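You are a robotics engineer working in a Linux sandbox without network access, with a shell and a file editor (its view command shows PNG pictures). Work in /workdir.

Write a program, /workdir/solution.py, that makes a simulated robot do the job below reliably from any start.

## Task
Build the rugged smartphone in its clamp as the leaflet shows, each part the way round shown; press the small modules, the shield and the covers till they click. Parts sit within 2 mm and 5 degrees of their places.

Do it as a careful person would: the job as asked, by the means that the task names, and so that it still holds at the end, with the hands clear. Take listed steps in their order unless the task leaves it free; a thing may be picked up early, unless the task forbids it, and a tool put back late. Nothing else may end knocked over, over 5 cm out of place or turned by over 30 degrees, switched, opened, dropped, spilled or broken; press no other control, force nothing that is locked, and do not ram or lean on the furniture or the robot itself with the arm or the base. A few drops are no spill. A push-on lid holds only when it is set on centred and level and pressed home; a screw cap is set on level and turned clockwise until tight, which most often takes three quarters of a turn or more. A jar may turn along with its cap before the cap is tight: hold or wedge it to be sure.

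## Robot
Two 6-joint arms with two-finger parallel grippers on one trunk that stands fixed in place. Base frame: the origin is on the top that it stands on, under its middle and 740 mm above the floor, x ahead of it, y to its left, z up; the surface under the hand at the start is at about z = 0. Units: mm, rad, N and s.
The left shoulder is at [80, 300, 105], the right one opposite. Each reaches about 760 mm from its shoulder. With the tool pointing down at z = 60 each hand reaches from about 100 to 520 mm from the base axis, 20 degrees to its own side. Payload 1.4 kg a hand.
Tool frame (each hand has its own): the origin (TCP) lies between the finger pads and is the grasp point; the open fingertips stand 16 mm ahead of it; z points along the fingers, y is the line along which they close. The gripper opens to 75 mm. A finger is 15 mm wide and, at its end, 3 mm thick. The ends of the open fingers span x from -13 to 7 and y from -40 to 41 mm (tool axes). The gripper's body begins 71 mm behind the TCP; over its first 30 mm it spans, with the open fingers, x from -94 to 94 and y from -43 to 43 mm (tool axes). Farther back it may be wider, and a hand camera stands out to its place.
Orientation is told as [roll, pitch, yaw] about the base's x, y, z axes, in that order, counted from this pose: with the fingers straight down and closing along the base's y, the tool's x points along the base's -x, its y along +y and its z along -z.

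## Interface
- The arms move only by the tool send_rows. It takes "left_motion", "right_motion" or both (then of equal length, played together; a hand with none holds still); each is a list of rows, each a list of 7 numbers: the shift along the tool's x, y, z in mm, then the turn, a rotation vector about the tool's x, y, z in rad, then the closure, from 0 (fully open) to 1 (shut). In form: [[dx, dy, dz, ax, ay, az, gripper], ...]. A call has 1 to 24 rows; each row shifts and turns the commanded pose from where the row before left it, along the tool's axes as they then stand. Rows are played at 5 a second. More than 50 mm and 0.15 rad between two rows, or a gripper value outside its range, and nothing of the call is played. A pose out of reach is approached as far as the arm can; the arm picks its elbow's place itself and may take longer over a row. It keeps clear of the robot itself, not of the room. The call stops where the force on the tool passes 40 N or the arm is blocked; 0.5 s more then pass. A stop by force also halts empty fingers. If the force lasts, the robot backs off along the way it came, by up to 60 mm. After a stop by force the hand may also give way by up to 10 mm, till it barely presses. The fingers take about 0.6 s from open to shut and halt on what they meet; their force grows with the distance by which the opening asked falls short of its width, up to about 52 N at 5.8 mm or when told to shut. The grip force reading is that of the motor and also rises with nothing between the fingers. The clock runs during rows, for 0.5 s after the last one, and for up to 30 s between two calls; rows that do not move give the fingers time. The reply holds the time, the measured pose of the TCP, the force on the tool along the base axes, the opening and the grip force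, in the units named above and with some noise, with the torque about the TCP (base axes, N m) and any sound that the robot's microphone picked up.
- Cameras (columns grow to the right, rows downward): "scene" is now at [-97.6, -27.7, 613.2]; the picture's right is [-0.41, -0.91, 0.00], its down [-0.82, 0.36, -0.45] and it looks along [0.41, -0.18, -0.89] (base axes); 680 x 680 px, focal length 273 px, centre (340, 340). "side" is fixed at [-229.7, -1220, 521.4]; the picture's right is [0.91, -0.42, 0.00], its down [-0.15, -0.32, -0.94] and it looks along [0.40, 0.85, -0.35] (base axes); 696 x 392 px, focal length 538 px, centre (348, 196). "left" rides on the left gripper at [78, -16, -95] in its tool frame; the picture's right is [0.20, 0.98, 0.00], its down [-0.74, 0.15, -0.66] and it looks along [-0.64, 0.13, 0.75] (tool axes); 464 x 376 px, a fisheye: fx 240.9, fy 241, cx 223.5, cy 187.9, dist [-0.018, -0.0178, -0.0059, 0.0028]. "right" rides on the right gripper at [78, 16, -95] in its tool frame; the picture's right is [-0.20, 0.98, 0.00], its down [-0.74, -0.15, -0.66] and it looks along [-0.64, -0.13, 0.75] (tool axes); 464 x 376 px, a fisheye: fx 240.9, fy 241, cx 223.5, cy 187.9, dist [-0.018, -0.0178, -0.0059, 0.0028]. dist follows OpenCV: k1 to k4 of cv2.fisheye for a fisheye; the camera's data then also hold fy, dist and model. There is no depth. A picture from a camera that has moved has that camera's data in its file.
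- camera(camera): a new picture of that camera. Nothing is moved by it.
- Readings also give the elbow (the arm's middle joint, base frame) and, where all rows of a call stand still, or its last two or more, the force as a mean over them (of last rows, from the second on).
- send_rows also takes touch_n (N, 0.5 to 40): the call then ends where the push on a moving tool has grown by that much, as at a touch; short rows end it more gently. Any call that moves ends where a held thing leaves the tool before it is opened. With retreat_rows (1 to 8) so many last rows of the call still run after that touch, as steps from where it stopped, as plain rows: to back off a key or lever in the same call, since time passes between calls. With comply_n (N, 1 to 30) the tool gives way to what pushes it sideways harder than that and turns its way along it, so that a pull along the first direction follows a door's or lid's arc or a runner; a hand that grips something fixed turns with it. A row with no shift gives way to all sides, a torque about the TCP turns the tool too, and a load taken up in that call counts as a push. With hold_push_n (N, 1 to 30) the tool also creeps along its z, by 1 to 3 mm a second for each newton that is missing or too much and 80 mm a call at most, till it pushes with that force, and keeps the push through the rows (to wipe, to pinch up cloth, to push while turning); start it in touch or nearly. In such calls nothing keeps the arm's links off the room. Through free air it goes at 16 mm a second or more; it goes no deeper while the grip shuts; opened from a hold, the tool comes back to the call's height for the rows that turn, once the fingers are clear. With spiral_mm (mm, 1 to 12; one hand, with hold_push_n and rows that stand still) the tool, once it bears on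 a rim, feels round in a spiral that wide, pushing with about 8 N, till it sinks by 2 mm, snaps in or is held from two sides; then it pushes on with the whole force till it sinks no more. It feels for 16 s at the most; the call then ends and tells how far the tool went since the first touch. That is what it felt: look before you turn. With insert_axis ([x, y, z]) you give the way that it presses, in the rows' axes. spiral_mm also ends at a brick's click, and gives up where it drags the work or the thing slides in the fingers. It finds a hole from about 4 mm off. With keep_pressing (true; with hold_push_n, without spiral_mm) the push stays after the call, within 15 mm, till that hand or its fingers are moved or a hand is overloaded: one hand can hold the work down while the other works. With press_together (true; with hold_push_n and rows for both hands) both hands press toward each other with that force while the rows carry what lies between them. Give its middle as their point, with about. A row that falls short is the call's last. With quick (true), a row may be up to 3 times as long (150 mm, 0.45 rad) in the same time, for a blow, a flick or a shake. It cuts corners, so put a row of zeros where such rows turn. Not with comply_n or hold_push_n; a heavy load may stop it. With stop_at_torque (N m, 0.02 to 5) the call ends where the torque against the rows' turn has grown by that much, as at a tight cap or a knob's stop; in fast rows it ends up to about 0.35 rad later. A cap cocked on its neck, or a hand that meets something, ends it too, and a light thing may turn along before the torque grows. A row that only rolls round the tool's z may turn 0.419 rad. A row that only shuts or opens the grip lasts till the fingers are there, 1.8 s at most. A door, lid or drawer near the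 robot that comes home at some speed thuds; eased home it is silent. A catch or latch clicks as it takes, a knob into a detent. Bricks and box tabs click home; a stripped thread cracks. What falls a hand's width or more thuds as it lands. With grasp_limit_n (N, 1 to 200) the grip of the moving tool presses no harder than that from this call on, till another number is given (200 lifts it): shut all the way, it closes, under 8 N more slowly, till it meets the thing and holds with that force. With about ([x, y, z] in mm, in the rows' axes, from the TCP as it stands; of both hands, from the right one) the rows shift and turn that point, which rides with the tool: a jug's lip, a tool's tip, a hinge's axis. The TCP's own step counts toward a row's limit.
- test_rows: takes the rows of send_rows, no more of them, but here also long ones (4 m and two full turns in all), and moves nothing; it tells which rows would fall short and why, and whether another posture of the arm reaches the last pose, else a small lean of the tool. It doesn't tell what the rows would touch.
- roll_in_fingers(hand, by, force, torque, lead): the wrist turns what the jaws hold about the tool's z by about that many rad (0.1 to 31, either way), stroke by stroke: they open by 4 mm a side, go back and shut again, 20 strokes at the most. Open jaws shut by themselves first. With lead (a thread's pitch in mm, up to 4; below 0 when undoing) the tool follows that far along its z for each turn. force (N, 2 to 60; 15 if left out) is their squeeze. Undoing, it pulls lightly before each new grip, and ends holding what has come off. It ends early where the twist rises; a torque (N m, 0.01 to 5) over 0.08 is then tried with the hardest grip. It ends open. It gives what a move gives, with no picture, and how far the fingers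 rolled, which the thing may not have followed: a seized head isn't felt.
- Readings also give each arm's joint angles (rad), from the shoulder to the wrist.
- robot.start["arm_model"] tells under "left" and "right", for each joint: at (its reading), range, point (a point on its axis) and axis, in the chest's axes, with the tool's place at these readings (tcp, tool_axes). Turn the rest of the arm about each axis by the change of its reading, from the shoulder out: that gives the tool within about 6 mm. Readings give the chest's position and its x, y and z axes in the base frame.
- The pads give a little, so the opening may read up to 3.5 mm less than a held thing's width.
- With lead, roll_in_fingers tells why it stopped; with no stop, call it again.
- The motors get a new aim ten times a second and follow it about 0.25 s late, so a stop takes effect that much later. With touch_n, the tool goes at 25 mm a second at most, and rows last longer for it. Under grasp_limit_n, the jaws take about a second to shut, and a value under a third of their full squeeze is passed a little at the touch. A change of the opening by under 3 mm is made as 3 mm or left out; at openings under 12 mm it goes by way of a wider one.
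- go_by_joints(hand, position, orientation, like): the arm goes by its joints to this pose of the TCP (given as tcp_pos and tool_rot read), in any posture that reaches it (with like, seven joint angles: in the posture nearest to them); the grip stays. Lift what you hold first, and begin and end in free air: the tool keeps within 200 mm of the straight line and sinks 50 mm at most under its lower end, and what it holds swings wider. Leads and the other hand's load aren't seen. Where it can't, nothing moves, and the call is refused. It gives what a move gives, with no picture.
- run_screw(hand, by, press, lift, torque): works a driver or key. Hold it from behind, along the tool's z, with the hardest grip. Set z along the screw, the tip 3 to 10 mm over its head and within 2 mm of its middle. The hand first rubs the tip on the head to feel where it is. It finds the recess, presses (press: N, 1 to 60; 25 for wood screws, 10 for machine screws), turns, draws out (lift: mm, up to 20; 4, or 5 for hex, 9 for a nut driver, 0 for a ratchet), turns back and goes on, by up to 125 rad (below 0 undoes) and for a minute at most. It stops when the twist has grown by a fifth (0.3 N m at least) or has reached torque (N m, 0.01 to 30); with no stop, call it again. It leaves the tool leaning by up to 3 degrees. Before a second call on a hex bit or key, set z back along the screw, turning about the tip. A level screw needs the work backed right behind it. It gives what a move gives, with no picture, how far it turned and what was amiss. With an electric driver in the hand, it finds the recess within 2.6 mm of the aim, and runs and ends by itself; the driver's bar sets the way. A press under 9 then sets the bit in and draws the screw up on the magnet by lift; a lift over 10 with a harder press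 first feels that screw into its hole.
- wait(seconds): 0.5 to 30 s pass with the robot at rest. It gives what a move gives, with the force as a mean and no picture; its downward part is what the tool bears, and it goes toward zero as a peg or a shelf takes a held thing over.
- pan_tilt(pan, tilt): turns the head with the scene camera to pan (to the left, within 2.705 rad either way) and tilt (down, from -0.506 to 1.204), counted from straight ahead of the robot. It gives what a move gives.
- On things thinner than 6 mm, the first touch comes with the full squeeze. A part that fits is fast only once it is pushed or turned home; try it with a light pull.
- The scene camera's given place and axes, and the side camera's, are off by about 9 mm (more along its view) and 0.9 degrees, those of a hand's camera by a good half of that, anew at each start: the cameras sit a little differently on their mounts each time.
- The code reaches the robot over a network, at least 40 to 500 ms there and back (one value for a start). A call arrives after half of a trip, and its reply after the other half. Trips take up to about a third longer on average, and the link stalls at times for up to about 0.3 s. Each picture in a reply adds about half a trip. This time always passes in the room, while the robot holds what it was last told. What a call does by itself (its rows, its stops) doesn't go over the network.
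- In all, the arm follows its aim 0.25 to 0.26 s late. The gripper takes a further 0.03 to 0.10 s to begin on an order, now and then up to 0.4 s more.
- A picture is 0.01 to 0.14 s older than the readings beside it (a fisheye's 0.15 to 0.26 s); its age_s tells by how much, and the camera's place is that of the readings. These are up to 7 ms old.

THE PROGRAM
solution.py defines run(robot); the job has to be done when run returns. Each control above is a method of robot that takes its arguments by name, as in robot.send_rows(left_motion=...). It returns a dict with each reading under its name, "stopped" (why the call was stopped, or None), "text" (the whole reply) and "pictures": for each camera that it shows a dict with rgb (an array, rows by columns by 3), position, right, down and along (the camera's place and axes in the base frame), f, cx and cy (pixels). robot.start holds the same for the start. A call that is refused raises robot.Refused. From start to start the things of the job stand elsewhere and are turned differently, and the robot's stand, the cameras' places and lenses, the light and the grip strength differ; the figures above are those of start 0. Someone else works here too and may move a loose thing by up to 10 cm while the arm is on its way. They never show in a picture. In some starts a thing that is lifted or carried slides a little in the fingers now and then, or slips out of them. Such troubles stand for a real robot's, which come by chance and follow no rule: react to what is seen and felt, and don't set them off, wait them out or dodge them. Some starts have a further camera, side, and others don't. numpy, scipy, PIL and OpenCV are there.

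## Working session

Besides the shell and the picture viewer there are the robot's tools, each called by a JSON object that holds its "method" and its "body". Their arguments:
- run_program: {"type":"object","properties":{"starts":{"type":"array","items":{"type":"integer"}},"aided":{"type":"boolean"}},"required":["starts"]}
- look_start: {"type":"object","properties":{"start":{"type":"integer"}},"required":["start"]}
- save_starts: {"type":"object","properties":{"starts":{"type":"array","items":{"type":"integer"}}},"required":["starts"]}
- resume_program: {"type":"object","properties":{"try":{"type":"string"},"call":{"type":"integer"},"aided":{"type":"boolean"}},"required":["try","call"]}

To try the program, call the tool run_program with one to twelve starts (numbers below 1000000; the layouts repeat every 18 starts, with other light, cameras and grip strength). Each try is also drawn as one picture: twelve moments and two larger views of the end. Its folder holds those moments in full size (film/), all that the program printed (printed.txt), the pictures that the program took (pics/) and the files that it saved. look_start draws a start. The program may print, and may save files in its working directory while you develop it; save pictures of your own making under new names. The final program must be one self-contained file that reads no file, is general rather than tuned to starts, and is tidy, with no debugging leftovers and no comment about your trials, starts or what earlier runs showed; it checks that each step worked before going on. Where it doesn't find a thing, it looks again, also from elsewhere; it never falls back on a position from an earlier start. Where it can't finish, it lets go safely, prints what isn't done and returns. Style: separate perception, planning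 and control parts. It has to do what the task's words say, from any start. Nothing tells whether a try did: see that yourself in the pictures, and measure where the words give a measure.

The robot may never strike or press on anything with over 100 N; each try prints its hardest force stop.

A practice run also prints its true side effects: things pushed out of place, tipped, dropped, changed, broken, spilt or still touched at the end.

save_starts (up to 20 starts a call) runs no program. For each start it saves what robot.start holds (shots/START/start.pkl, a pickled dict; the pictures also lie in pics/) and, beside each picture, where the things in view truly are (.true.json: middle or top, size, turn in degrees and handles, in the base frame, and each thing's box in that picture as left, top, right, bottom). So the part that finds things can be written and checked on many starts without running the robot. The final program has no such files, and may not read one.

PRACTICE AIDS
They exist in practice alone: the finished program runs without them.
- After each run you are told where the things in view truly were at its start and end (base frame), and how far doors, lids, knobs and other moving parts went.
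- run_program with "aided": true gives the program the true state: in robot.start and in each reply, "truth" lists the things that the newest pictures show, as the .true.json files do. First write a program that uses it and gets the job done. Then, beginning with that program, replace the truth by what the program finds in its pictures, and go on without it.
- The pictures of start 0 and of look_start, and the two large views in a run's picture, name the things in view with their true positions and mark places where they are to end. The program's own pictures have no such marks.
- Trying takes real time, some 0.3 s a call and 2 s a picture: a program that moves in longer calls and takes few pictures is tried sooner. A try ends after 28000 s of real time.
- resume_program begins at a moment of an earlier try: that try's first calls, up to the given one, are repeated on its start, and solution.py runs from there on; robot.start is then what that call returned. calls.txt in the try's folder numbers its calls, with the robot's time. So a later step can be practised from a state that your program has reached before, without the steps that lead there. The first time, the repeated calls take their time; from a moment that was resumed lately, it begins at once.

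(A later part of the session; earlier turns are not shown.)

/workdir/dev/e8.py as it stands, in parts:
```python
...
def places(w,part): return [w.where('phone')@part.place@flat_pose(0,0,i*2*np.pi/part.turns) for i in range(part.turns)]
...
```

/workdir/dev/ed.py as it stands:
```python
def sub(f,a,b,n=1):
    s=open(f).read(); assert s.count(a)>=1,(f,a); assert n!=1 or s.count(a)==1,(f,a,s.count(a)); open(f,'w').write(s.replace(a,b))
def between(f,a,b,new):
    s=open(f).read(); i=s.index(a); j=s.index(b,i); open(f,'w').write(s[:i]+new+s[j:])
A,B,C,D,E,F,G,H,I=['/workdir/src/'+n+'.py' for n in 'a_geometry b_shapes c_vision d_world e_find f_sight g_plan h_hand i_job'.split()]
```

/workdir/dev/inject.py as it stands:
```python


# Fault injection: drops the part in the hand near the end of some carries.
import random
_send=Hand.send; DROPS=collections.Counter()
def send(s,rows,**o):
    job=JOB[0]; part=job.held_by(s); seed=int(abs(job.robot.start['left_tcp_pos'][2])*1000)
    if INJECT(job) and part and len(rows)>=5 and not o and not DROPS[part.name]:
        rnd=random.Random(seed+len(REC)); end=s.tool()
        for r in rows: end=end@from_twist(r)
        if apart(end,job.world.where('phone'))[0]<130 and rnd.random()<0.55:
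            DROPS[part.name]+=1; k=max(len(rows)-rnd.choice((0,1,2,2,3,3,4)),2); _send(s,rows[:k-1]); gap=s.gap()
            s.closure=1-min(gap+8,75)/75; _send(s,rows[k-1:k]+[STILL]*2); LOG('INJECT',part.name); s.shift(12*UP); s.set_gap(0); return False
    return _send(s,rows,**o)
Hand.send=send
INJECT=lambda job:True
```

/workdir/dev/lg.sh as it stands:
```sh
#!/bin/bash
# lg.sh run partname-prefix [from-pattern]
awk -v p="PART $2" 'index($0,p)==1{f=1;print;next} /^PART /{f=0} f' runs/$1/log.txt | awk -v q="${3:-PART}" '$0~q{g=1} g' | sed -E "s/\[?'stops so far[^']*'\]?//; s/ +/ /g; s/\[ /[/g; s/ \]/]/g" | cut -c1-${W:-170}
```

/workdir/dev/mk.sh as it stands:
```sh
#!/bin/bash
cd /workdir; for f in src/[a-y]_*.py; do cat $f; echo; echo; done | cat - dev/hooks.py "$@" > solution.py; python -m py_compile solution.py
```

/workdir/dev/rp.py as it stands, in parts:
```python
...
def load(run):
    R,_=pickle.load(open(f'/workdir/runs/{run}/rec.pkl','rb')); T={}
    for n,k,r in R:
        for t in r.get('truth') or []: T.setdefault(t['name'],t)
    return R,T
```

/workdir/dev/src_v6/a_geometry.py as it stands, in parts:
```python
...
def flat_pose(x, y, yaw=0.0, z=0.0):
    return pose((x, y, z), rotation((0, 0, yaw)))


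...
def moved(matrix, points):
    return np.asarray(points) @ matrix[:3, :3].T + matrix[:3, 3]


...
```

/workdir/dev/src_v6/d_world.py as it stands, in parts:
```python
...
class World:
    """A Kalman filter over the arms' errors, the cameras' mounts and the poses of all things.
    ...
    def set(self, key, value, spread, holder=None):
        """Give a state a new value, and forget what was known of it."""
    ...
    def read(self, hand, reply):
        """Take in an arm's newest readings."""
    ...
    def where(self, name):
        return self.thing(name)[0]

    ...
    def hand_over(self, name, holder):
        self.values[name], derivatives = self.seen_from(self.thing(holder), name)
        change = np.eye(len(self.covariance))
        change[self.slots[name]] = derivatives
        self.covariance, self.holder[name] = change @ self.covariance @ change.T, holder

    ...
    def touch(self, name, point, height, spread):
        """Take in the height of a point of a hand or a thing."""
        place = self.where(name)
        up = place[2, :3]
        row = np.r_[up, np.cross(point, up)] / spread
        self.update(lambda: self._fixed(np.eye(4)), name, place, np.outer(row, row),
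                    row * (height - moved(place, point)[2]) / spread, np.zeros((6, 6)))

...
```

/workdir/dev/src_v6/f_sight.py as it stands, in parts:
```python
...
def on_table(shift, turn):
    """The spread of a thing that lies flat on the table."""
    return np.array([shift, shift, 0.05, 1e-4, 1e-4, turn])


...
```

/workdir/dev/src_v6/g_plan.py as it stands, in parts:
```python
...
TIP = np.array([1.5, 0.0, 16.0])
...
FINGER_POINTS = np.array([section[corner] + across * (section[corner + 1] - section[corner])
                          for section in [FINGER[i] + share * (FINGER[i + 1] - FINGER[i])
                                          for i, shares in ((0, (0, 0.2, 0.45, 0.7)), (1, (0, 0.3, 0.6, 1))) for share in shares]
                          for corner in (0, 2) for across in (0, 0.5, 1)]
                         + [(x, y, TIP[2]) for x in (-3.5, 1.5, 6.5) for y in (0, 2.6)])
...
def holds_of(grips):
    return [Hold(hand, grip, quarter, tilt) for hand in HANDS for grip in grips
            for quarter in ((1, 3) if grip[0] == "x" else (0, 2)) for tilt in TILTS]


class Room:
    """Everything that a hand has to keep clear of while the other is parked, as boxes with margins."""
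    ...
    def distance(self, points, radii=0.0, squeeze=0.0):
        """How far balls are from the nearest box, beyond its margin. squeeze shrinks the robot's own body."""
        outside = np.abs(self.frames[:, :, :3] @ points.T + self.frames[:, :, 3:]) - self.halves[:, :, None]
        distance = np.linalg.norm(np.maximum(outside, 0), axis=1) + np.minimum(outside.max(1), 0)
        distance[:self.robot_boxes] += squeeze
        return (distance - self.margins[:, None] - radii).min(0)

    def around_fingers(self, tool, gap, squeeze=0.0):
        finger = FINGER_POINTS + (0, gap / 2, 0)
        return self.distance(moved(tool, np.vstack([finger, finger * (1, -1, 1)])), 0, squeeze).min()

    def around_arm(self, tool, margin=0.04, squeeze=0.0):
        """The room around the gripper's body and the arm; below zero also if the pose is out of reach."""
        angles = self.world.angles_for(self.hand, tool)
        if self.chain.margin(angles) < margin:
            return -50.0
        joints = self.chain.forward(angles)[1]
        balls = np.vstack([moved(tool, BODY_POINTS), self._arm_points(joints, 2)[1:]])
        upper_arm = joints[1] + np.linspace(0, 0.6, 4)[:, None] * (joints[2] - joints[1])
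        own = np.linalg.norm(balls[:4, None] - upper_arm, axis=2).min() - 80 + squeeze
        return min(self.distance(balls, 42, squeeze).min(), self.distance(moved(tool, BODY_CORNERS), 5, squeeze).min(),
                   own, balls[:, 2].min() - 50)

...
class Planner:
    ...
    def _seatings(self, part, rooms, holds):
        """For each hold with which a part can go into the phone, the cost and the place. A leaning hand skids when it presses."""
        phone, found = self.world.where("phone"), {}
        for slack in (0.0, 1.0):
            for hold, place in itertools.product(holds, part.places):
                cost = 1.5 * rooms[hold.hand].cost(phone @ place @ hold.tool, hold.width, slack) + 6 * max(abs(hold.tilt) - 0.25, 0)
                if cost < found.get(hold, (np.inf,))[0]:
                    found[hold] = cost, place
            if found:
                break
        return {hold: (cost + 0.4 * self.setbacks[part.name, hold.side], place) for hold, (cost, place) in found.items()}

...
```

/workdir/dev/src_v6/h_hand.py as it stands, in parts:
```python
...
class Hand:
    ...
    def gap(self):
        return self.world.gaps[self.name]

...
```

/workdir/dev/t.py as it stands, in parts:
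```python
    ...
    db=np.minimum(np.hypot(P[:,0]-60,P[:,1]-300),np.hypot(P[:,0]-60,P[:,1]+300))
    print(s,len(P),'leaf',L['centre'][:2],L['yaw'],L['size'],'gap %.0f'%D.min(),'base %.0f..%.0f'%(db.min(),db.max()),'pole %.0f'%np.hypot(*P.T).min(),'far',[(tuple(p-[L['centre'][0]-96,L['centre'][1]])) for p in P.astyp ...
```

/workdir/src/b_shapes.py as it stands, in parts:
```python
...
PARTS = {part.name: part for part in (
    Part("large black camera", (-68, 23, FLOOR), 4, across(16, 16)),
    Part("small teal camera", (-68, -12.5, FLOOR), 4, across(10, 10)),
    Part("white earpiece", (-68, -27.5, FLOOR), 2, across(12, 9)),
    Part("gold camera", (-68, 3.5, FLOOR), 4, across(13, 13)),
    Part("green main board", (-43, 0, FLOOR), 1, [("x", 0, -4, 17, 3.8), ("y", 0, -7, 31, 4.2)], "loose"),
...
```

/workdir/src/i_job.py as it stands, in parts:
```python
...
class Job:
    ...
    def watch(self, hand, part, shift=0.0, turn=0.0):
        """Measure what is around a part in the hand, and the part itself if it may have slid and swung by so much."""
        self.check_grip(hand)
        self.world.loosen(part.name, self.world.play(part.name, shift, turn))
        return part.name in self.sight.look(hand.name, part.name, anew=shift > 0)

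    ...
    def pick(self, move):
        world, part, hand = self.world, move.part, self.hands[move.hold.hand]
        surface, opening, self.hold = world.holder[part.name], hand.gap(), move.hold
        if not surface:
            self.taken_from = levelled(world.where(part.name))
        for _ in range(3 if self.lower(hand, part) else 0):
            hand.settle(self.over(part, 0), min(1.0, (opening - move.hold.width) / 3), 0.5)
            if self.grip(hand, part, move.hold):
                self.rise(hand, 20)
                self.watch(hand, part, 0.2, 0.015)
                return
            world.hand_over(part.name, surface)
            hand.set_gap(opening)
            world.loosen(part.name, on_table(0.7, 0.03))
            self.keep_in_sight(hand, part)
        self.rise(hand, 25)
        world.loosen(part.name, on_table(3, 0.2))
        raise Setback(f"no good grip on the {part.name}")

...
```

```bash
cd /workdir && cp -r src dev/src_v7 && python - <<'EOF'
exec(open('/workdir/dev/ed.py').read())
sub(I,'''                self.watch(hand, part, 0.2, 0.015)
                return
            world.hand_over(part.name, surface)
''','''                self.watch(hand, part, 0.2, 0.015)
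                return
            if hand.gap() < 2:  # The fingers have shut above the part: they are higher than was thought.
                world.touch(hand.name, TIP, world.where(part.name)[2, 3] + part.size[2], 0.7)
                break
            world.hand_over(part.name, surface)
''')
sub(G,'''    def around_arm(self, tool, margin=0.04, squeeze=0.0):
''','''    def wedged(self, tool, gap):
        """Whether both fingers stand so close to other things that they may push them apart when they open."""
        finger = FINGER_POINTS + (0, gap / 2 + 6, 0)
        return all(self.distance(moved(tool, finger * (1, side, 1))).min() < 0 for side in (1, -1))

    def around_arm(self, tool, margin=0.04, squeeze=0.0):
''')
sub(G,'''                cost = 1.5 * rooms[hold.hand].cost(phone @ place @ hold.tool, hold.width, slack) + 6 * max(abs(hold.tilt) - 0.25, 0)
''','''                room, tool = rooms[hold.hand], phone @ place @ hold.tool
                cost = 1.5 * room.cost(tool, hold.width, slack) + 6 * max(abs(hold.tilt) - 0.25, 0)
                if cost < np.inf and part.module and room.wedged(tool, hold.width):
                    cost += 1.5
''')
EOF
cat > dev/wedge_test.py <<'EOF'
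import pickle,glob
exec(open('/workdir/dev/src_cat.py').read())
R,V=pickle.load(open('/workdir/runs/029_start56/rec.pkl','rb'))
w=World(R[0][2]); w.set('phone',flat_pose(325,0,-np.pi/2),on_table(1,.01))
for p in PARTS.values():
    room=Room(w,'right',p.name); ph=w.where('phone')
    print(p.name,[(h.side[1:],room.wedged(ph@p.places[0]@h.tool,h.width),round(room.around_fingers(ph@p.places[0]@h.tool,h.width),1)) for h in holds_of(p.grips) if h.tilt==0 and h.hand=='right'])
    w.set(p.name,p.places[0],[1]*6,'phone')
EOF
cat src/[a-y]_*.py > dev/src_cat.py; python dev/wedge_test.py | sed 's/np.float64//g'
```

```text
large black camera [(('x', 1), False, (268.1)), (('x', 3), False, (236.3)), (('y', 0), False, (261.2)), (('y', 2), False, (240.3))]
small teal camera [(('x', 1), False, (15.0)), (('x', 3), False, (21.7)), (('y', 0), False, (19.0)), (('y', 2), False, (19.0))]
white earpiece [(('x', 1), False, (3.1)), (('x', 3), False, (4.7)), (('y', 0), False, (2.9)), (('y', 2), False, (2.9))]
gold camera [(('x', 1), False, (3.5)), (('x', 3), False, (4.1)), (('y', 0), True, (1.9)), (('y', 2), True, (1.9))]
green main board [(('x', 1), False, (7.1)), (('x', 3), False, (7.3)), (('y', 0), False, (12.6)), (('y', 2), False, (9.2))]
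copper shield [(('x', 1), False, (2.1)), (('x', 3), False, (2.1)), (('y', 0), False, (1.7)), (('y', 2), False, (1.7))]
red headphone jack [(('x', 1), False, (84.3)), (('x', 3), False, (87.2)), (('y', 0), False, (93.7)), (('y', 2), False, (70.5))]
blue charging module [(('x', 1), False, (10.5)), (('x', 3), False, (7.4)), (('y', 0), False, (5.7)), (('y', 2), False, (5.7))]
loudspeaker [(('x', 1), False, (11.1)), (('x', 3), False, (10.6)), (('y', 0), False, (3.7)), (('y', 2), False, (3.7))]
silver buzzer [(('x', 1), False, (1.9)), (('x', 3), False, (1.9)), (('y', 0), False, (6.2)), (('y', 2), False, (9.0))]
yellow card reader [(('x', 1), False, (4.4)), (('x', 3), False, (7.0)), (('y', 0), True, (2.1)), (('y', 2), True, (2.1))]
silver battery [(('x', 1), False, (5.3)), (('x', 3), False, (5.3)), (('y', 0), False, (21.7)), (('y', 2), False, (23.4))]
black camera cover [(('x', 1), False, (4.3)), (('x', 3), False, (4.3)), (('y', 0), False, (5.6)), (('y', 2), False, (5.6))]
grey speaker cover [(('x', 1), False, (5.5)), (('x', 3), False, (5.5)), (('y', 0), False, (4.5)), (('y', 2), False, (4.5))]
orange battery door [(('x', 1), False, (3.8)), (('x', 3), False, (3.8)), (('y', 0), False, (3.8)), (('y', 2), False, (3.8))]
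```

```bash
cd /workdir && for f in runs/0*/log.txt; do grep -B12 "SETBACK.*slipped" $f | grep "held thing\|SETBACK" | sed "s|^|${f:5:11} |" | cut -c1-150; done | tail -60; ls -d runs/0* | wc -l
```

```text
016_start9/   r t563.4 n6 [3.86 13.72 2.57] tip [374.47 -55.62 28.58] F (-4.30 -2.80 -1.10) gap 0.00 STOP the held thing left the tool; the commanded 
016_start9/ SETBACK the green main board slipped out of the fingers
018_start39   l t457.2 n2 [1.89 -1.05 -20.99] tip [513.29 324.16 23.03] F (2.10 0.10 0.60) gap 0.00 STOP the held thing left the tool; the commanded p
018_start39 SETBACK the green main board slipped out of the fingers
020_start41   l t323.8 n1 [0.84 -0.45 -19.45] tip [283.16 371.35 23.8] F (2.40 1.20 -0.10) gap 0.00 STOP the held thing left the tool; the commanded p
020_start41 SETBACK the green main board slipped out of the fingers
020_start41   l t351.6 n2 [1.68 -0.53 -20.11] tip [283.8 370.67 22.99] F (2.90 0.40 0.20) gap 0.20 STOP the held thing left the tool; the commanded po
020_start41 SETBACK the green main board slipped out of the fingers
020_start50   l t550.8 n2 [-0.64 0.26 -20.34] tip [237.64 215.64 23.14] F (-2.40 -0.10 -1.10) gap 15.50 STOP the held thing left the tool; the command
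020_start50 SETBACK the copper shield slipped out of the fingers
020_start52   r t912.5 n1 [0.12 -0.37 9.64] tip [376.59 -47.57 33.93] F (5.60 3.10 0.90) gap 23.40 STOP the held thing left the tool; the commanded po
020_start52 SETBACK the silver battery slipped out of the fingers
022_start50 SETBACK the orange battery door did not go in
022_start50   r t1168.7 n24 [107.13 46.7 -3.25] tip [264.28 20.34 61.11] F (-0.40 0.20 0.90) gap 0.00 STOP the held thing left the tool; the commanded
022_start50 SETBACK the orange battery door slipped out of the fingers
025_start45   r t104.1 n12 [-135.87 -75.22 -25.88] tip [326.48 -54.6 61.48] F (-4.50 -2.20 -1.40) gap 16.40 STOP the held thing left the tool; the com
025_start45 SETBACK the silver battery slipped out of the fingers
029_start57   l t543.0 n2 [0.95 -1.47 -20.09] tip [513.78 324.49 23.11] F (-0.50 -1.10 -0.40) gap 0.00 STOP the held thing left the tool; the commande
029_start57 SETBACK the green main board slipped out of the fingers
029_start57   l t1072.7 n24 [-94.25 68.13 -15.52] tip [257.77 150.94 61.85] F (0.30 -3.00 1.70) gap 38.60 STOP the held thing left the tool; the comma
029_start57 SETBACK the silver battery slipped out of the fingers
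91
```

```bash
cd /workdir && sed -i 's/rnd.random()<0.55/rnd.random()<0.3/' dev/inject.py && dev/mk.sh dev/inject.py
```

```text
(no output)
```

{"method": "run_program", "body": {"starts": [20,23,24], "aided": true}}

```text
start 20: the program ran to its end; ended at 622 s after 396 calls; force stops 0; side effects: none; picture: runs/031_start20/film.png
truly, at the start (base frame, mm): green main board middle [306.0, 23.0, 4.0], turned -35.0 degrees; silver battery middle [378.0, 258.0, 5.0], turned 152.0 degrees; large black camera middle [427.0, 456.0, 4.0], turned 39.0 degrees; gold camera middle [435.0, 54.0, 4.0], turned -167.0 degrees; small teal camera middle [219.0, 19.0, 4.0], turned -147.0 degrees; white earpiece middle [227.0, 457.0, 4.0], turned 57.0 degrees; loudspeaker middle [447.0, 108.0, 4.0], turned 142.0 degrees; blue charging module middle [370.0, -94.0, 4.0], turned -178.0 degrees; yellow card reader middle [440.0, -36.0, 3.0], turned -139.0 degrees; silver buzzer middle [221.0, 102.0, 3.0], turned 122.0 degrees; red headphone jack middle [306.0, 215.0, 4.0], turned 79.0 degrees; black camera cover middle [186.0, -127.0, 7.0], turned 48.0 degrees; grey speaker cover middle [378.0, -183.0, 7.0], turned -151.0 degrees; orange battery door middle [411.0, -294.0, 7.0], turned -153.0 degrees; copper shield middle [259.0, 219.0, 3.0], turned -20.0 degrees; leaflet middle [600.0, -20.0, 133.0], turned -92.0 degrees
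truly, at the end (base frame, mm): green main board middle [306.0, 23.0, 4.0], turned -35.0 degrees; silver battery middle [378.0, 258.0, 5.0], turned 152.0 degrees; large black camera middle [382.0, 121.0, 25.0], turned 22.0 degrees; gold camera middle [435.0, 54.0, 4.0], turned -167.0 degrees; small teal camera middle [219.0, 19.0, 4.0], turned -147.0 degrees; white earpiece middle [227.0, 457.0, 4.0], turned 57.0 degrees; loudspeaker middle [447.0, 108.0, 4.0], turned 142.0 degrees; blue charging module middle [370.0, -94.0, 4.0], turned -178.0 degrees; yellow card reader middle [440.0, -36.0, 3.0], turned -139.0 degrees; silver buzzer middle [221.0, 102.0, 3.0], turned 122.0 degrees; red headphone jack middle [306.0, 215.0, 4.0], turned 79.0 degrees; black camera cover middle [186.0, -127.0, 7.0], turned 48.0 degrees; grey speaker cover middle [378.0, -183.0, 7.0], turned -151.0 degrees; orange battery door middle [411.0, -294.0, 7.0], turned -153.0 degrees; copper shield middle [259.0, 219.0, 3.0], turned -20.0 degrees
Setback: the large black camera did not go in.
Setback: the large black camera slipped out of the fingers.
Setback: no good grip on the large black camera.
Setback: no good grip on the large black camera.
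Setback: no good grip on the large black camera.
Setback: no good grip on the large black camera.
Setback: no good grip on the large black camera.
Setback: no good grip on the large black camera.
Setback: no good grip on the large black camera.
Setback: no good grip on the large black camera.
Setback: no good grip on the large black camera.
Setback: no good grip on the large black camera.
Setback: no good grip on the large black camera.
Setback: no good grip on the large black camera.
Stopped: the large black camera would not go into its place. Not done: large black camera, small teal camera, white earpiece, gold camera, green main board, copper shield, red headphone jack, blue charging module, loudspeaker, silver buzzer, yellow card reader, silver battery, black camera cover, grey speaker cover, orange battery door
calls 397 pics 83 cpu 88

start 23: the program ran to its end; ended at 1646 s after 1113 calls; force stops 0; side effects: none; picture: runs/031_start23/film.png
truly, at the start (base frame, mm): green main board middle [282.0, 366.0, 4.0], turned 103.0 degrees; silver battery middle [337.0, 502.0, 5.0], turned -130.0 degrees; large black camera middle [127.0, 163.0, 4.0], turned 102.0 degrees; gold camera middle [167.0, 192.0, 4.0], turned 34.0 degrees; small teal camera middle [429.0, 232.0, 4.0], turned 173.0 degrees; white earpiece middle [218.0, 154.0, 4.0], turned -131.0 degrees; loudspeaker middle [206.0, -215.0, 4.0], turned 161.0 degrees; blue charging module middle [153.0, -214.0, 4.0], turned 69.0 degrees; yellow card reader middle [198.0, -162.0, 3.0], turned 98.0 degrees; silver buzzer middle [251.0, 136.0, 3.0], turned -176.0 degrees; red headphone jack middle [375.0, 261.0, 4.0], turned -44.0 degrees; black camera cover middle [313.0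, -147.0, 7.0], turned -74.0 degrees; grey speaker cover middle [64.0, 108.0, 7.0], turned 0.0 degrees; orange battery door middle [223.0, -48.0, 7.0], turned 165.0 degrees; copper shield middle [388.0, 67.0, 3.0], turned 10.0 degrees; leaflet middle [562.0, 24.0, 133.0], turned -91.0 degrees
truly, at the end (base frame, mm): silver battery middle [325.0, 97.0, 23.0], turned -90.0 degrees; large black camera middle [348.0, 168.0, 23.0], turned 0.0 degrees; gold camera middle [328.0, 168.0, 23.0], turned -90.0 degrees; white earpiece middle [298.0, 168.0, 22.0], turned -90.0 degrees; loudspeaker middle [345.0, 44.0, 22.0], turned 90.0 degrees; blue charging module middle [318.0, 30.0, 22.0], turned 90.0 degrees; yellow card reader middle [320.0, 54.0, 21.0], turned 1.0 degrees; silver buzzer middle [299.0, 53.0, 21.0], turned 90.0 degrees; red headphone jack middle [298.0, 31.0, 22.0], turned -90.0 degrees; black camera cover middle [325.0, 154.0, 28.0], turned -90.0 degrees; grey speaker cover middle [325.0, 43.0, 28.0], turned -90.0 degrees; orange battery door middle [325.0, 97.0, 28.0], turned -90.0 degrees; copper shield middle [318.0, 143.0, 24.0], turned -90.0 degrees
Setback: the gold camera slipped out of the fingers.
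Setback: the green main board slipped out of the fingers.
Setback: the green main board slipped out of the fingers.
Setback: the red headphone jack slipped out of the fingers.
Setback: the silver buzzer slipped out of the fingers.
Setback: the orange battery door did not go in.
Setback: the orange battery door slipped out of the fingers.
Setback: the orange battery door did not go in.
The phone is built.
calls 1114 pics 268 cpu 229

start 24: the program ran to its end; ended at 700 s after 288 calls; force stops 0; side effects: none; picture: runs/031_start24/film.png
truly, at the start (base frame, mm): green main board middle [232.0, 315.0, 4.0], turned -167.0 degrees; silver battery middle [352.0, 315.0, 5.0], turned -125.0 degrees; large black camera middle [481.0, 213.0, 4.0], turned 89.0 degrees; gold camera middle [144.0, 19.0, 4.0], turned 41.0 degrees; small teal camera middle [516.0, 274.0, 4.0], turned 113.0 degrees; white earpiece middle [234.0, 384.0, 4.0], turned 19.0 degrees; loudspeaker middle [97.0, -185.0, 4.0], turned -16.0 degrees; blue charging module middle [382.0, -113.0, 4.0], turned 99.0 degrees; yellow card reader middle [178.0, -171.0, 3.0], turned -137.0 degrees; silver buzzer middle [225.0, 181.0, 3.0], turned -137.0 degrees; red headphone jack middle [385.0, 227.0, 4.0], turned 63.0 degrees; black camera cover middle [352.0, -277.0, 7.0], turned -178.0 degrees; grey speaker cover middle [128.0, -81.0, 7.0], turned -104.0 degrees; orange battery door middle [252.0, -395.0, 7.0], turned 121.0 degrees; copper shield middle [409.0, -42.0, 3.0], turned -91.0 degrees; leaflet middle [549.0, -58.0, 133.0], turned -88.0 degrees
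truly, at the end (base frame, mm): green main board middle [326.0, 39.0, 23.0], turned 99.0 degrees; silver battery middle [352.0, 315.0, 5.0], turned -125.0 degrees; large black camera middle [348.0, 68.0, 23.0], turned 0.0 degrees; gold camera middle [329.0, 68.0, 23.0], turned 90.0 degrees; small teal camera middle [312.0, 68.0, 23.0], turned 0.0 degrees; white earpiece middle [297.0, 68.0, 22.0], turned -90.0 degrees; loudspeaker middle [97.0, -185.0, 4.0], turned -16.0 degrees; blue charging module middle [382.0, -113.0, 4.0], turned 99.0 degrees; yellow card reader middle [178.0, -171.0, 3.0], turned -137.0 degrees; silver buzzer middle [225.0, 181.0, 3.0], turned -137.0 degrees; red headphone jack middle [385.0, 227.0, 4.0], turned 63.0 degrees; black camera cover middle [352.0, -277.0, 7.0], turned -178.0 degrees; grey speaker cover middle [128.0, -81.0, 7.0], turned -104.0 degrees; orange battery door middle [252.0, -395.0, 7.0], turned 121.0 degrees; copper shield middle [409.0, -42.0, 3.0], turned -91.0 degrees
Setback: the green main board slipped out of the fingers.
Stopped: the green main board was not found. Not done: green main board, copper shield, red headphone jack, blue charging module, loudspeaker, silver buzzer, yellow card reader, silver battery, black camera cover, grey speaker cover, orange battery door
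calls 289 pics 96 cpu 116
```

```bash
cd /workdir && W=170 dev/lg.sh 031_start20 "large" | grep -v " fit \|look \|taken" | awk '/INJECT/{g=1} g' | head -75
```

```text
INJECT large black camera
 l t276.6 n1 [0.36 0.06 -11.99] tip [395.23 114.37 73.76] F (3.70 -2.80 0.40) gap 22.80 
 l t278.0 n1 [0. 0. 0.] tip [394.44 114.25 73.42] F (-0.60 0.50 -0.40) gap 0.00 
 l t278.9 n1 [-0.48 -0.1 -14.44] tip [394.8 113.94 88.13] F (-2.80 1.80 -1.30) gap 0.00 
SETBACK the large black camera slipped out of the fingers
 l t281.5 n10 [-19.61 9.03 -14.31] tip [412.25 102.01 102.75] F (1.60 -0.50 -0.10) gap 0.00 
recover large black camera 0.59 0.80 1.00 [352.42 70.77 45.77 -0.44 -0.11 -0.03]
 l t286.7 n10 [10.37 10.71 29.52] tip [400.54 113.27 72.89] F (5.40 -3.40 0.50) gap 0.00 
 l t291.1 n16 [6.36 -9.53 -1.5] tip [397.46 107.46 74.42] F (0.60 -1.40 0.10) gap 0.00 
 l t294.9 n10 [9.18 0.56 16.87] tip [394.9 111.51 58.52] F (5.20 -4.00 1.00) gap 0.00 
misfit large black camera looked around 4 [356.55 59.34 17.69 -0.56 -0.05 0.02] TRUE [382.0, 121.0] yaw 22.0 tilt 12 z [19.0, 32.0]
misfit large black camera 58.17 -0.40 32.01 TRUE [382.0, 121.0] yaw 22.0 tilt 12 z [19.0, 32.0]
direct 0.02
 l t296.7 n1 [0. 0. 0.] tip [394.96 110.72 58.7] F (1.30 -0.40 0.00) gap 27.90 
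MOVE large black camera (left y 0) 0.00 place
 l t299.2 n9 [18.07 -59.97 1.72] tip [357.65 60.22 58.39] F (0.80 -0.80 0.80) gap 27.90 
 l t301.1 n2 [0.06 -0.99 22.5] tip [357.1 60.03 35.88] F (0.40 0.50 0.00) gap 27.90 
 l t302.5 n1 [0.7 -1.02 2.69] tip [356.13 59.58 31.91] F (-1.10 0.40 0.10) gap 27.90 
 l t303.4 n1 [-0.25 -0.57 11.62] tip [356.45 57.54 20.33] F (-1.50 1.30 0.80) gap 27.90 
 l t304.2 n1 [-0.02 1.18 0.04] tip [356.45 57.6 20.23] F (0.70 -0.70 1.30) gap 27.90 
 l t305.0 n1 [-0.01 0.9 -0.03] tip [356.54 57.86 20.25] F (2.30 -2.30 3.40) gap 27.90 
 l t306.4 n1 [0.14 1.23 -0.06] tip [356.13 58.03 20.02] F (-3.60 3.70 -0.10) gap 27.90 
 l t308.1 n1 [0. 0. 0.] tip [355.94 59.54 18.15] F (0.40 -0.20 0.40) gap 0.00 
 l t309.1 n2 [0.16 -0.82 -24.38] tip [354.62 60.07 40.39] F (-3.70 3.00 -1.50) gap 0.00 
SETBACK no good grip on the large black camera
misfit large black camera 58.29 -1.03 31.67 TRUE [382.0, 121.0] yaw 22.0 tilt 12 z [19.0, 32.0]
direct 0.82
 l t310.3 n1 [0. 0. 0.] tip [354.88 59.94 42.11] F (0.40 0.20 0.30) gap 27.90 
MOVE large black camera (left x 3) 0.00 place
 l t314.2 n16 [2.86 0.12 -12.92] tip [357.33 59.77 54.95] F (3.50 -3.50 0.70) gap 27.90 
 l t315.8 n1 [0. 0. 0.] tip [356.06 60.1 53.69] F (-1.50 2.10 -0.30) gap 19.20 
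 l t316.9 n2 [-0.12 -0.6 22.34] tip [355.73 61.02 33.69] F (-1.50 1.60 0.80) gap 19.20 
 l t318.3 n1 [-1.69 -0.24 0.96] tip [356.12 60.13 33.65] F (0.00 1.10 0.90) gap 19.20 
 l t319.1 n1 [-0.75 -0.48 13.65] tip [356.34 58.65 21.41] F (0.30 0.10 1.10) gap 19.20 
 l t320.9 n1 [0.43 -1.03 1.3] tip [356.45 59.05 20.27] F (-3.30 4.90 0.40) gap 19.20 
 l t322.6 n1 [0. 0. 0.] tip [355.86 59.1 18.26] F (1.80 -1.60 1.40) gap 0.00 
 l t323.6 n2 [2.08 1.93 -26.5] tip [356.87 58.73 39.76] F (-1.00 1.20 -1.60) gap 0.00 
SETBACK no good grip on the large black camera
misfit large black camera 57.83 -1.28 31.84 TRUE [382.0, 121.0] yaw 22.0 tilt 12 z [19.0, 32.0]
direct 0.82
 l t324.8 n1 [0. 0. 0.] tip [357.44 58.97 39.89] F (0.40 0.90 -0.50) gap 27.90 
MOVE large black camera (left y 0) 0.00 place
 l t328.7 n16 [-1.82 1.98 -10.42] tip [355.17 58.99 54.4] F (-1.00 -0.30 0.50) gap 27.90 
 l t330.6 n2 [0.17 -0.95 21.75] tip [356.22 58.83 34.84] F (0.40 0.80 2.90) gap 27.90 
 l t332.0 n1 [0.97 -0.79 1.85] tip [355.43 59.78 33.27] F (-0.10 0.80 0.80) gap 27.90 
 l t332.8 n1 [-0.08 -0.71 13.02] tip [355.25 59.57 20.19] F (0.20 0.60 3.30) gap 27.90 
 l t335.2 n1 [0. 0. 0.] tip [355.13 58.82 18.41] F (3.50 -2.30 0.40) gap 0.00 
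 l t336.3 n2 [-0.33 1.49 -25.46] tip [354.56 59.1 40.37] F (-0.70 -0.10 -1.20) gap 0.00 
SETBACK no good grip on the large black camera
misfit large black camera 58.52 -1.11 32.07 TRUE [382.0, 121.0] yaw 22.0 tilt 12 z [19.0, 32.0]
detour 0.65 1.62
 l t340.4 n16 [19.12 383.71 -65.12] tip [266.4 440.86 118.47] F (-0.40 -0.30 -0.30) gap 0.00 
 r t341.5 n1 [0. 0. 0.] tip [267.16 -440.19 120.71] F (-0.50 0.10 -0.20) gap 27.90 
MOVE large black camera (right y 0) -0.24 spot
 r t345.7 n18 [23.81 505.87 45.02] tip [357.06 58.61 59.24] F (-0.90 -2.00 -1.10) gap 27.90 
 r t347.7 n2 [5.45 -0.09 21.53] tip [356.96 57.47 35.32] F (1.70 2.90 1.00) gap 27.90 
 r t349.1 n1 [1.83 1.32 0.56] tip [355.76 59.17 31.06] F (-3.80 -4.90 -2.60) gap 27.90 
 r t349.9 n1 [-0.59 -0.1 -2.55] tip [355.89 59.41 33.67] F (4.40 5.50 0.90) gap 27.90 
 r t350.8 n1 [3.03 -0.25 11.84] tip [356.04 59.61 26.94] F (0.90 1.50 1.10) gap 27.90 
 r t351.6 n1 [1.21 -0.35 4.23] tip [354.91 59.62 23.04] F (-1.70 -2.60 -1.00) gap 27.90 
 r t352.4 n1 [-0.28 -0.24 1.13] tip [355.61 60.46 22.76] F (-1.10 1.00 1.50) gap 27.90 
 r t353.4 n1 [0.05 -0.73 0.8] tip [355.11 59.89 21.1] F (-3.20 -4.00 -0.70) gap 27.90 
 r t355.9 n1 [0. 0. 0.] tip [355.69 59.01 20.92] F (-0.60 0.30 0.30) gap 0.00 
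 r t356.9 n2 [-7.78 0.49 -27.5] tip [355.6 59.16 47.55] F (-4.00 -5.20 -1.80) gap 0.00 
SETBACK no good grip on the large black camera
misfit large black camera 58.17 -1.19 31.75 TRUE [382.0, 121.0] yaw 22.0 tilt 12 z [19.0, 32.0]
detour 0.65 1.62
 r t358.3 n1 [0. 0. 0.] tip [356.01 59.52 48.54] F (-0.80 -1.70 0.40) gap 27.90 
MOVE large black camera (right x 1) -0.24 spot
 r t362.1 n16 [-1.95 -1.91 -9.88] tip [357. 57.31 54.25] F (-0.30 -0.20 -0.80) gap 27.90 
 r t363.7 n1 [0. 0. 0.] tip [356.47 57.8 57.51] F (-0.40 -2.00 -1.20) gap 18.90 
 r t364.9 n2 [8.99 -0.15 18.13] tip [355.68 54.95 32.76] F (1.50 2.30 1.40) gap 18.90 
 r t366.4 n1 [0.15 -0.54 -4.16] tip [356.01 55.47 39.74] F (1.70 2.20 0.30) gap 18.90 
 r t367.2 n1 [1.34 0.14 1.92] tip [355.68 54.73 39.48] F (1.50 0.90 0.20) gap 18.90 
 r t368.1 n1 [0.61 -0.1 1.49] tip [355.28 54.18 36.82] F (0.00 -0.10 0.40) gap 18.90 
```

```bash
cd /workdir && W=170 dev/lg.sh 031_start24 "green" | grep -v " fit \|taken" | awk '/INJECT/{g=1} g' | head -40
```

```text
INJECT green main board
 l t419.0 n1 [-0.18 -0.13 -12.] tip [316.64 38.47 72.99] F (4.70 -3.50 0.80) gap 23.80 
 l t420.7 n1 [0. 0. 0.] tip [315.65 39.28 72.78] F (0.40 0.90 -0.20) gap 0.00 
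 l t421.8 n1 [0.26 0.38 -13.77] tip [315.09 39.76 85.69] F (-2.60 1.40 -1.20) gap 0.00 
SETBACK the green main board slipped out of the fingers
 l t424.5 n9 [-23.21 -7. -16.66] tip [335.92 26.4 106.09] F (-1.70 1.30 -1.10) gap 0.00 
look left green main board #201
recover green main board 0.14 0.39 1.00 [292.7 13.24 16.99 0.2 0.38 0.06]
 l t432.8 n10 [16.81 11.25 29.35] tip [325.21 39.95 72.19] F (1.60 -0.40 0.70) gap 0.00 
look left green main board #203
recover green main board 0.16 0.46 1.00 [290.44 11.52 27.82 0.03 0.33 -0.01]
 l t442.1 n16 [-2.73 -10.99 -0.12] tip [319.33 34.34 72.87] F (0.80 -1.70 0.20) gap 0.00 
look left green main board #205
recover green main board 0.11 0.34 0.94 [323.81 20.1 35.24 -0.02 0.54 1.44]
 l t450.1 n10 [13. -0.07 13.45] tip [318.27 39.3 58.32] F (-2.00 1.70 -0.50) gap 0.00 
look left green main board #207
recover green main board 0.09 0.37 1.00 [354.02 50.43 12.57 -0.02 0.29 2.97]
misfit green main board looked around 0 [319.74 39.4 0. 0. 0. 0.] TRUE [326.0, 39.0] yaw 99.0 tilt 173 z [17.0, 28.0]
 l t458.4 n11 [0.85 -31.21 -48.4] tip [297.69 16.82 110.85] F (-1.30 1.40 -0.40) gap 0.00 
look left None #209
 l t463.8 n19 [-4.87 -3.33 -0.04] tip [298.66 17.6 107.78] F (1.60 -1.10 1.10) gap 0.00 
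look left None #211
 l t470.3 n24 [71.93 38.47 1.54] tip [306.26 102.07 106.58] F (3.70 -4.20 1.50) gap 0.00 
 l t475.8 n23 [-38.24 58.91 -1.68] tip [313.81 181.3 110.05] F (0.60 -0.60 0.70) gap 0.00 
look left None #214
 l t482.1 n24 [59.43 -100.8 0.79] tip [302.12 47.17 112.05] F (-2.80 3.00 -2.00) gap 0.00 
 l t484.4 n7 [-17.04 -25.21 0.28] tip [298.56 17.29 110.62] F (-4.30 6.30 -3.00) gap 0.00 
look left None #217
 l t491.4 n24 [-81.66 -85.38 -0.56] tip [182.34 -42.8 108.61] F (0.90 0.40 0.10) gap 0.00 
 l t493.7 n7 [-28.02 9.09 0.09] tip [157.24 -56.35 109.84] F (0.40 -0.80 0.10) gap 0.00 
look left None #220
 l t497.0 n9 [3.98 64.31 7.24] tip [171.42 -123.34 111.37] F (-0.50 2.20 0.60) gap 0.00 
look left None #222
 l t502.2 n18 [483.94 -64.34 -28.21] tip [429.72 299.17 109.82] F (-2.70 0.30 -1.60) gap 0.00 
look left None #224
 l t509.3 n24 [75.59 -20.36 0.02] tip [369.34 360.87 110.48] F (0.30 0.20 1.10) gap 0.00 
 l t514.8 n23 [14.58 72.57 0.1] tip [314.92 417.5 110.99] F (0.60 0.20 0.90) gap 0.00 
look left None #227
 l t518.8 n11 [1.47 49.66 -9.89] tip [268.36 441.03 121.11] F (2.70 1.10 1.10) gap 0.00 
 r t521.0 n6 [62.84 34.42 8.93] tip [230.82 -380.36 107.46] F (0.90 0.20 1.00) gap 0.00 
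```

```bash
cd /workdir && dev/mk.sh
```

```text
(no output)
```

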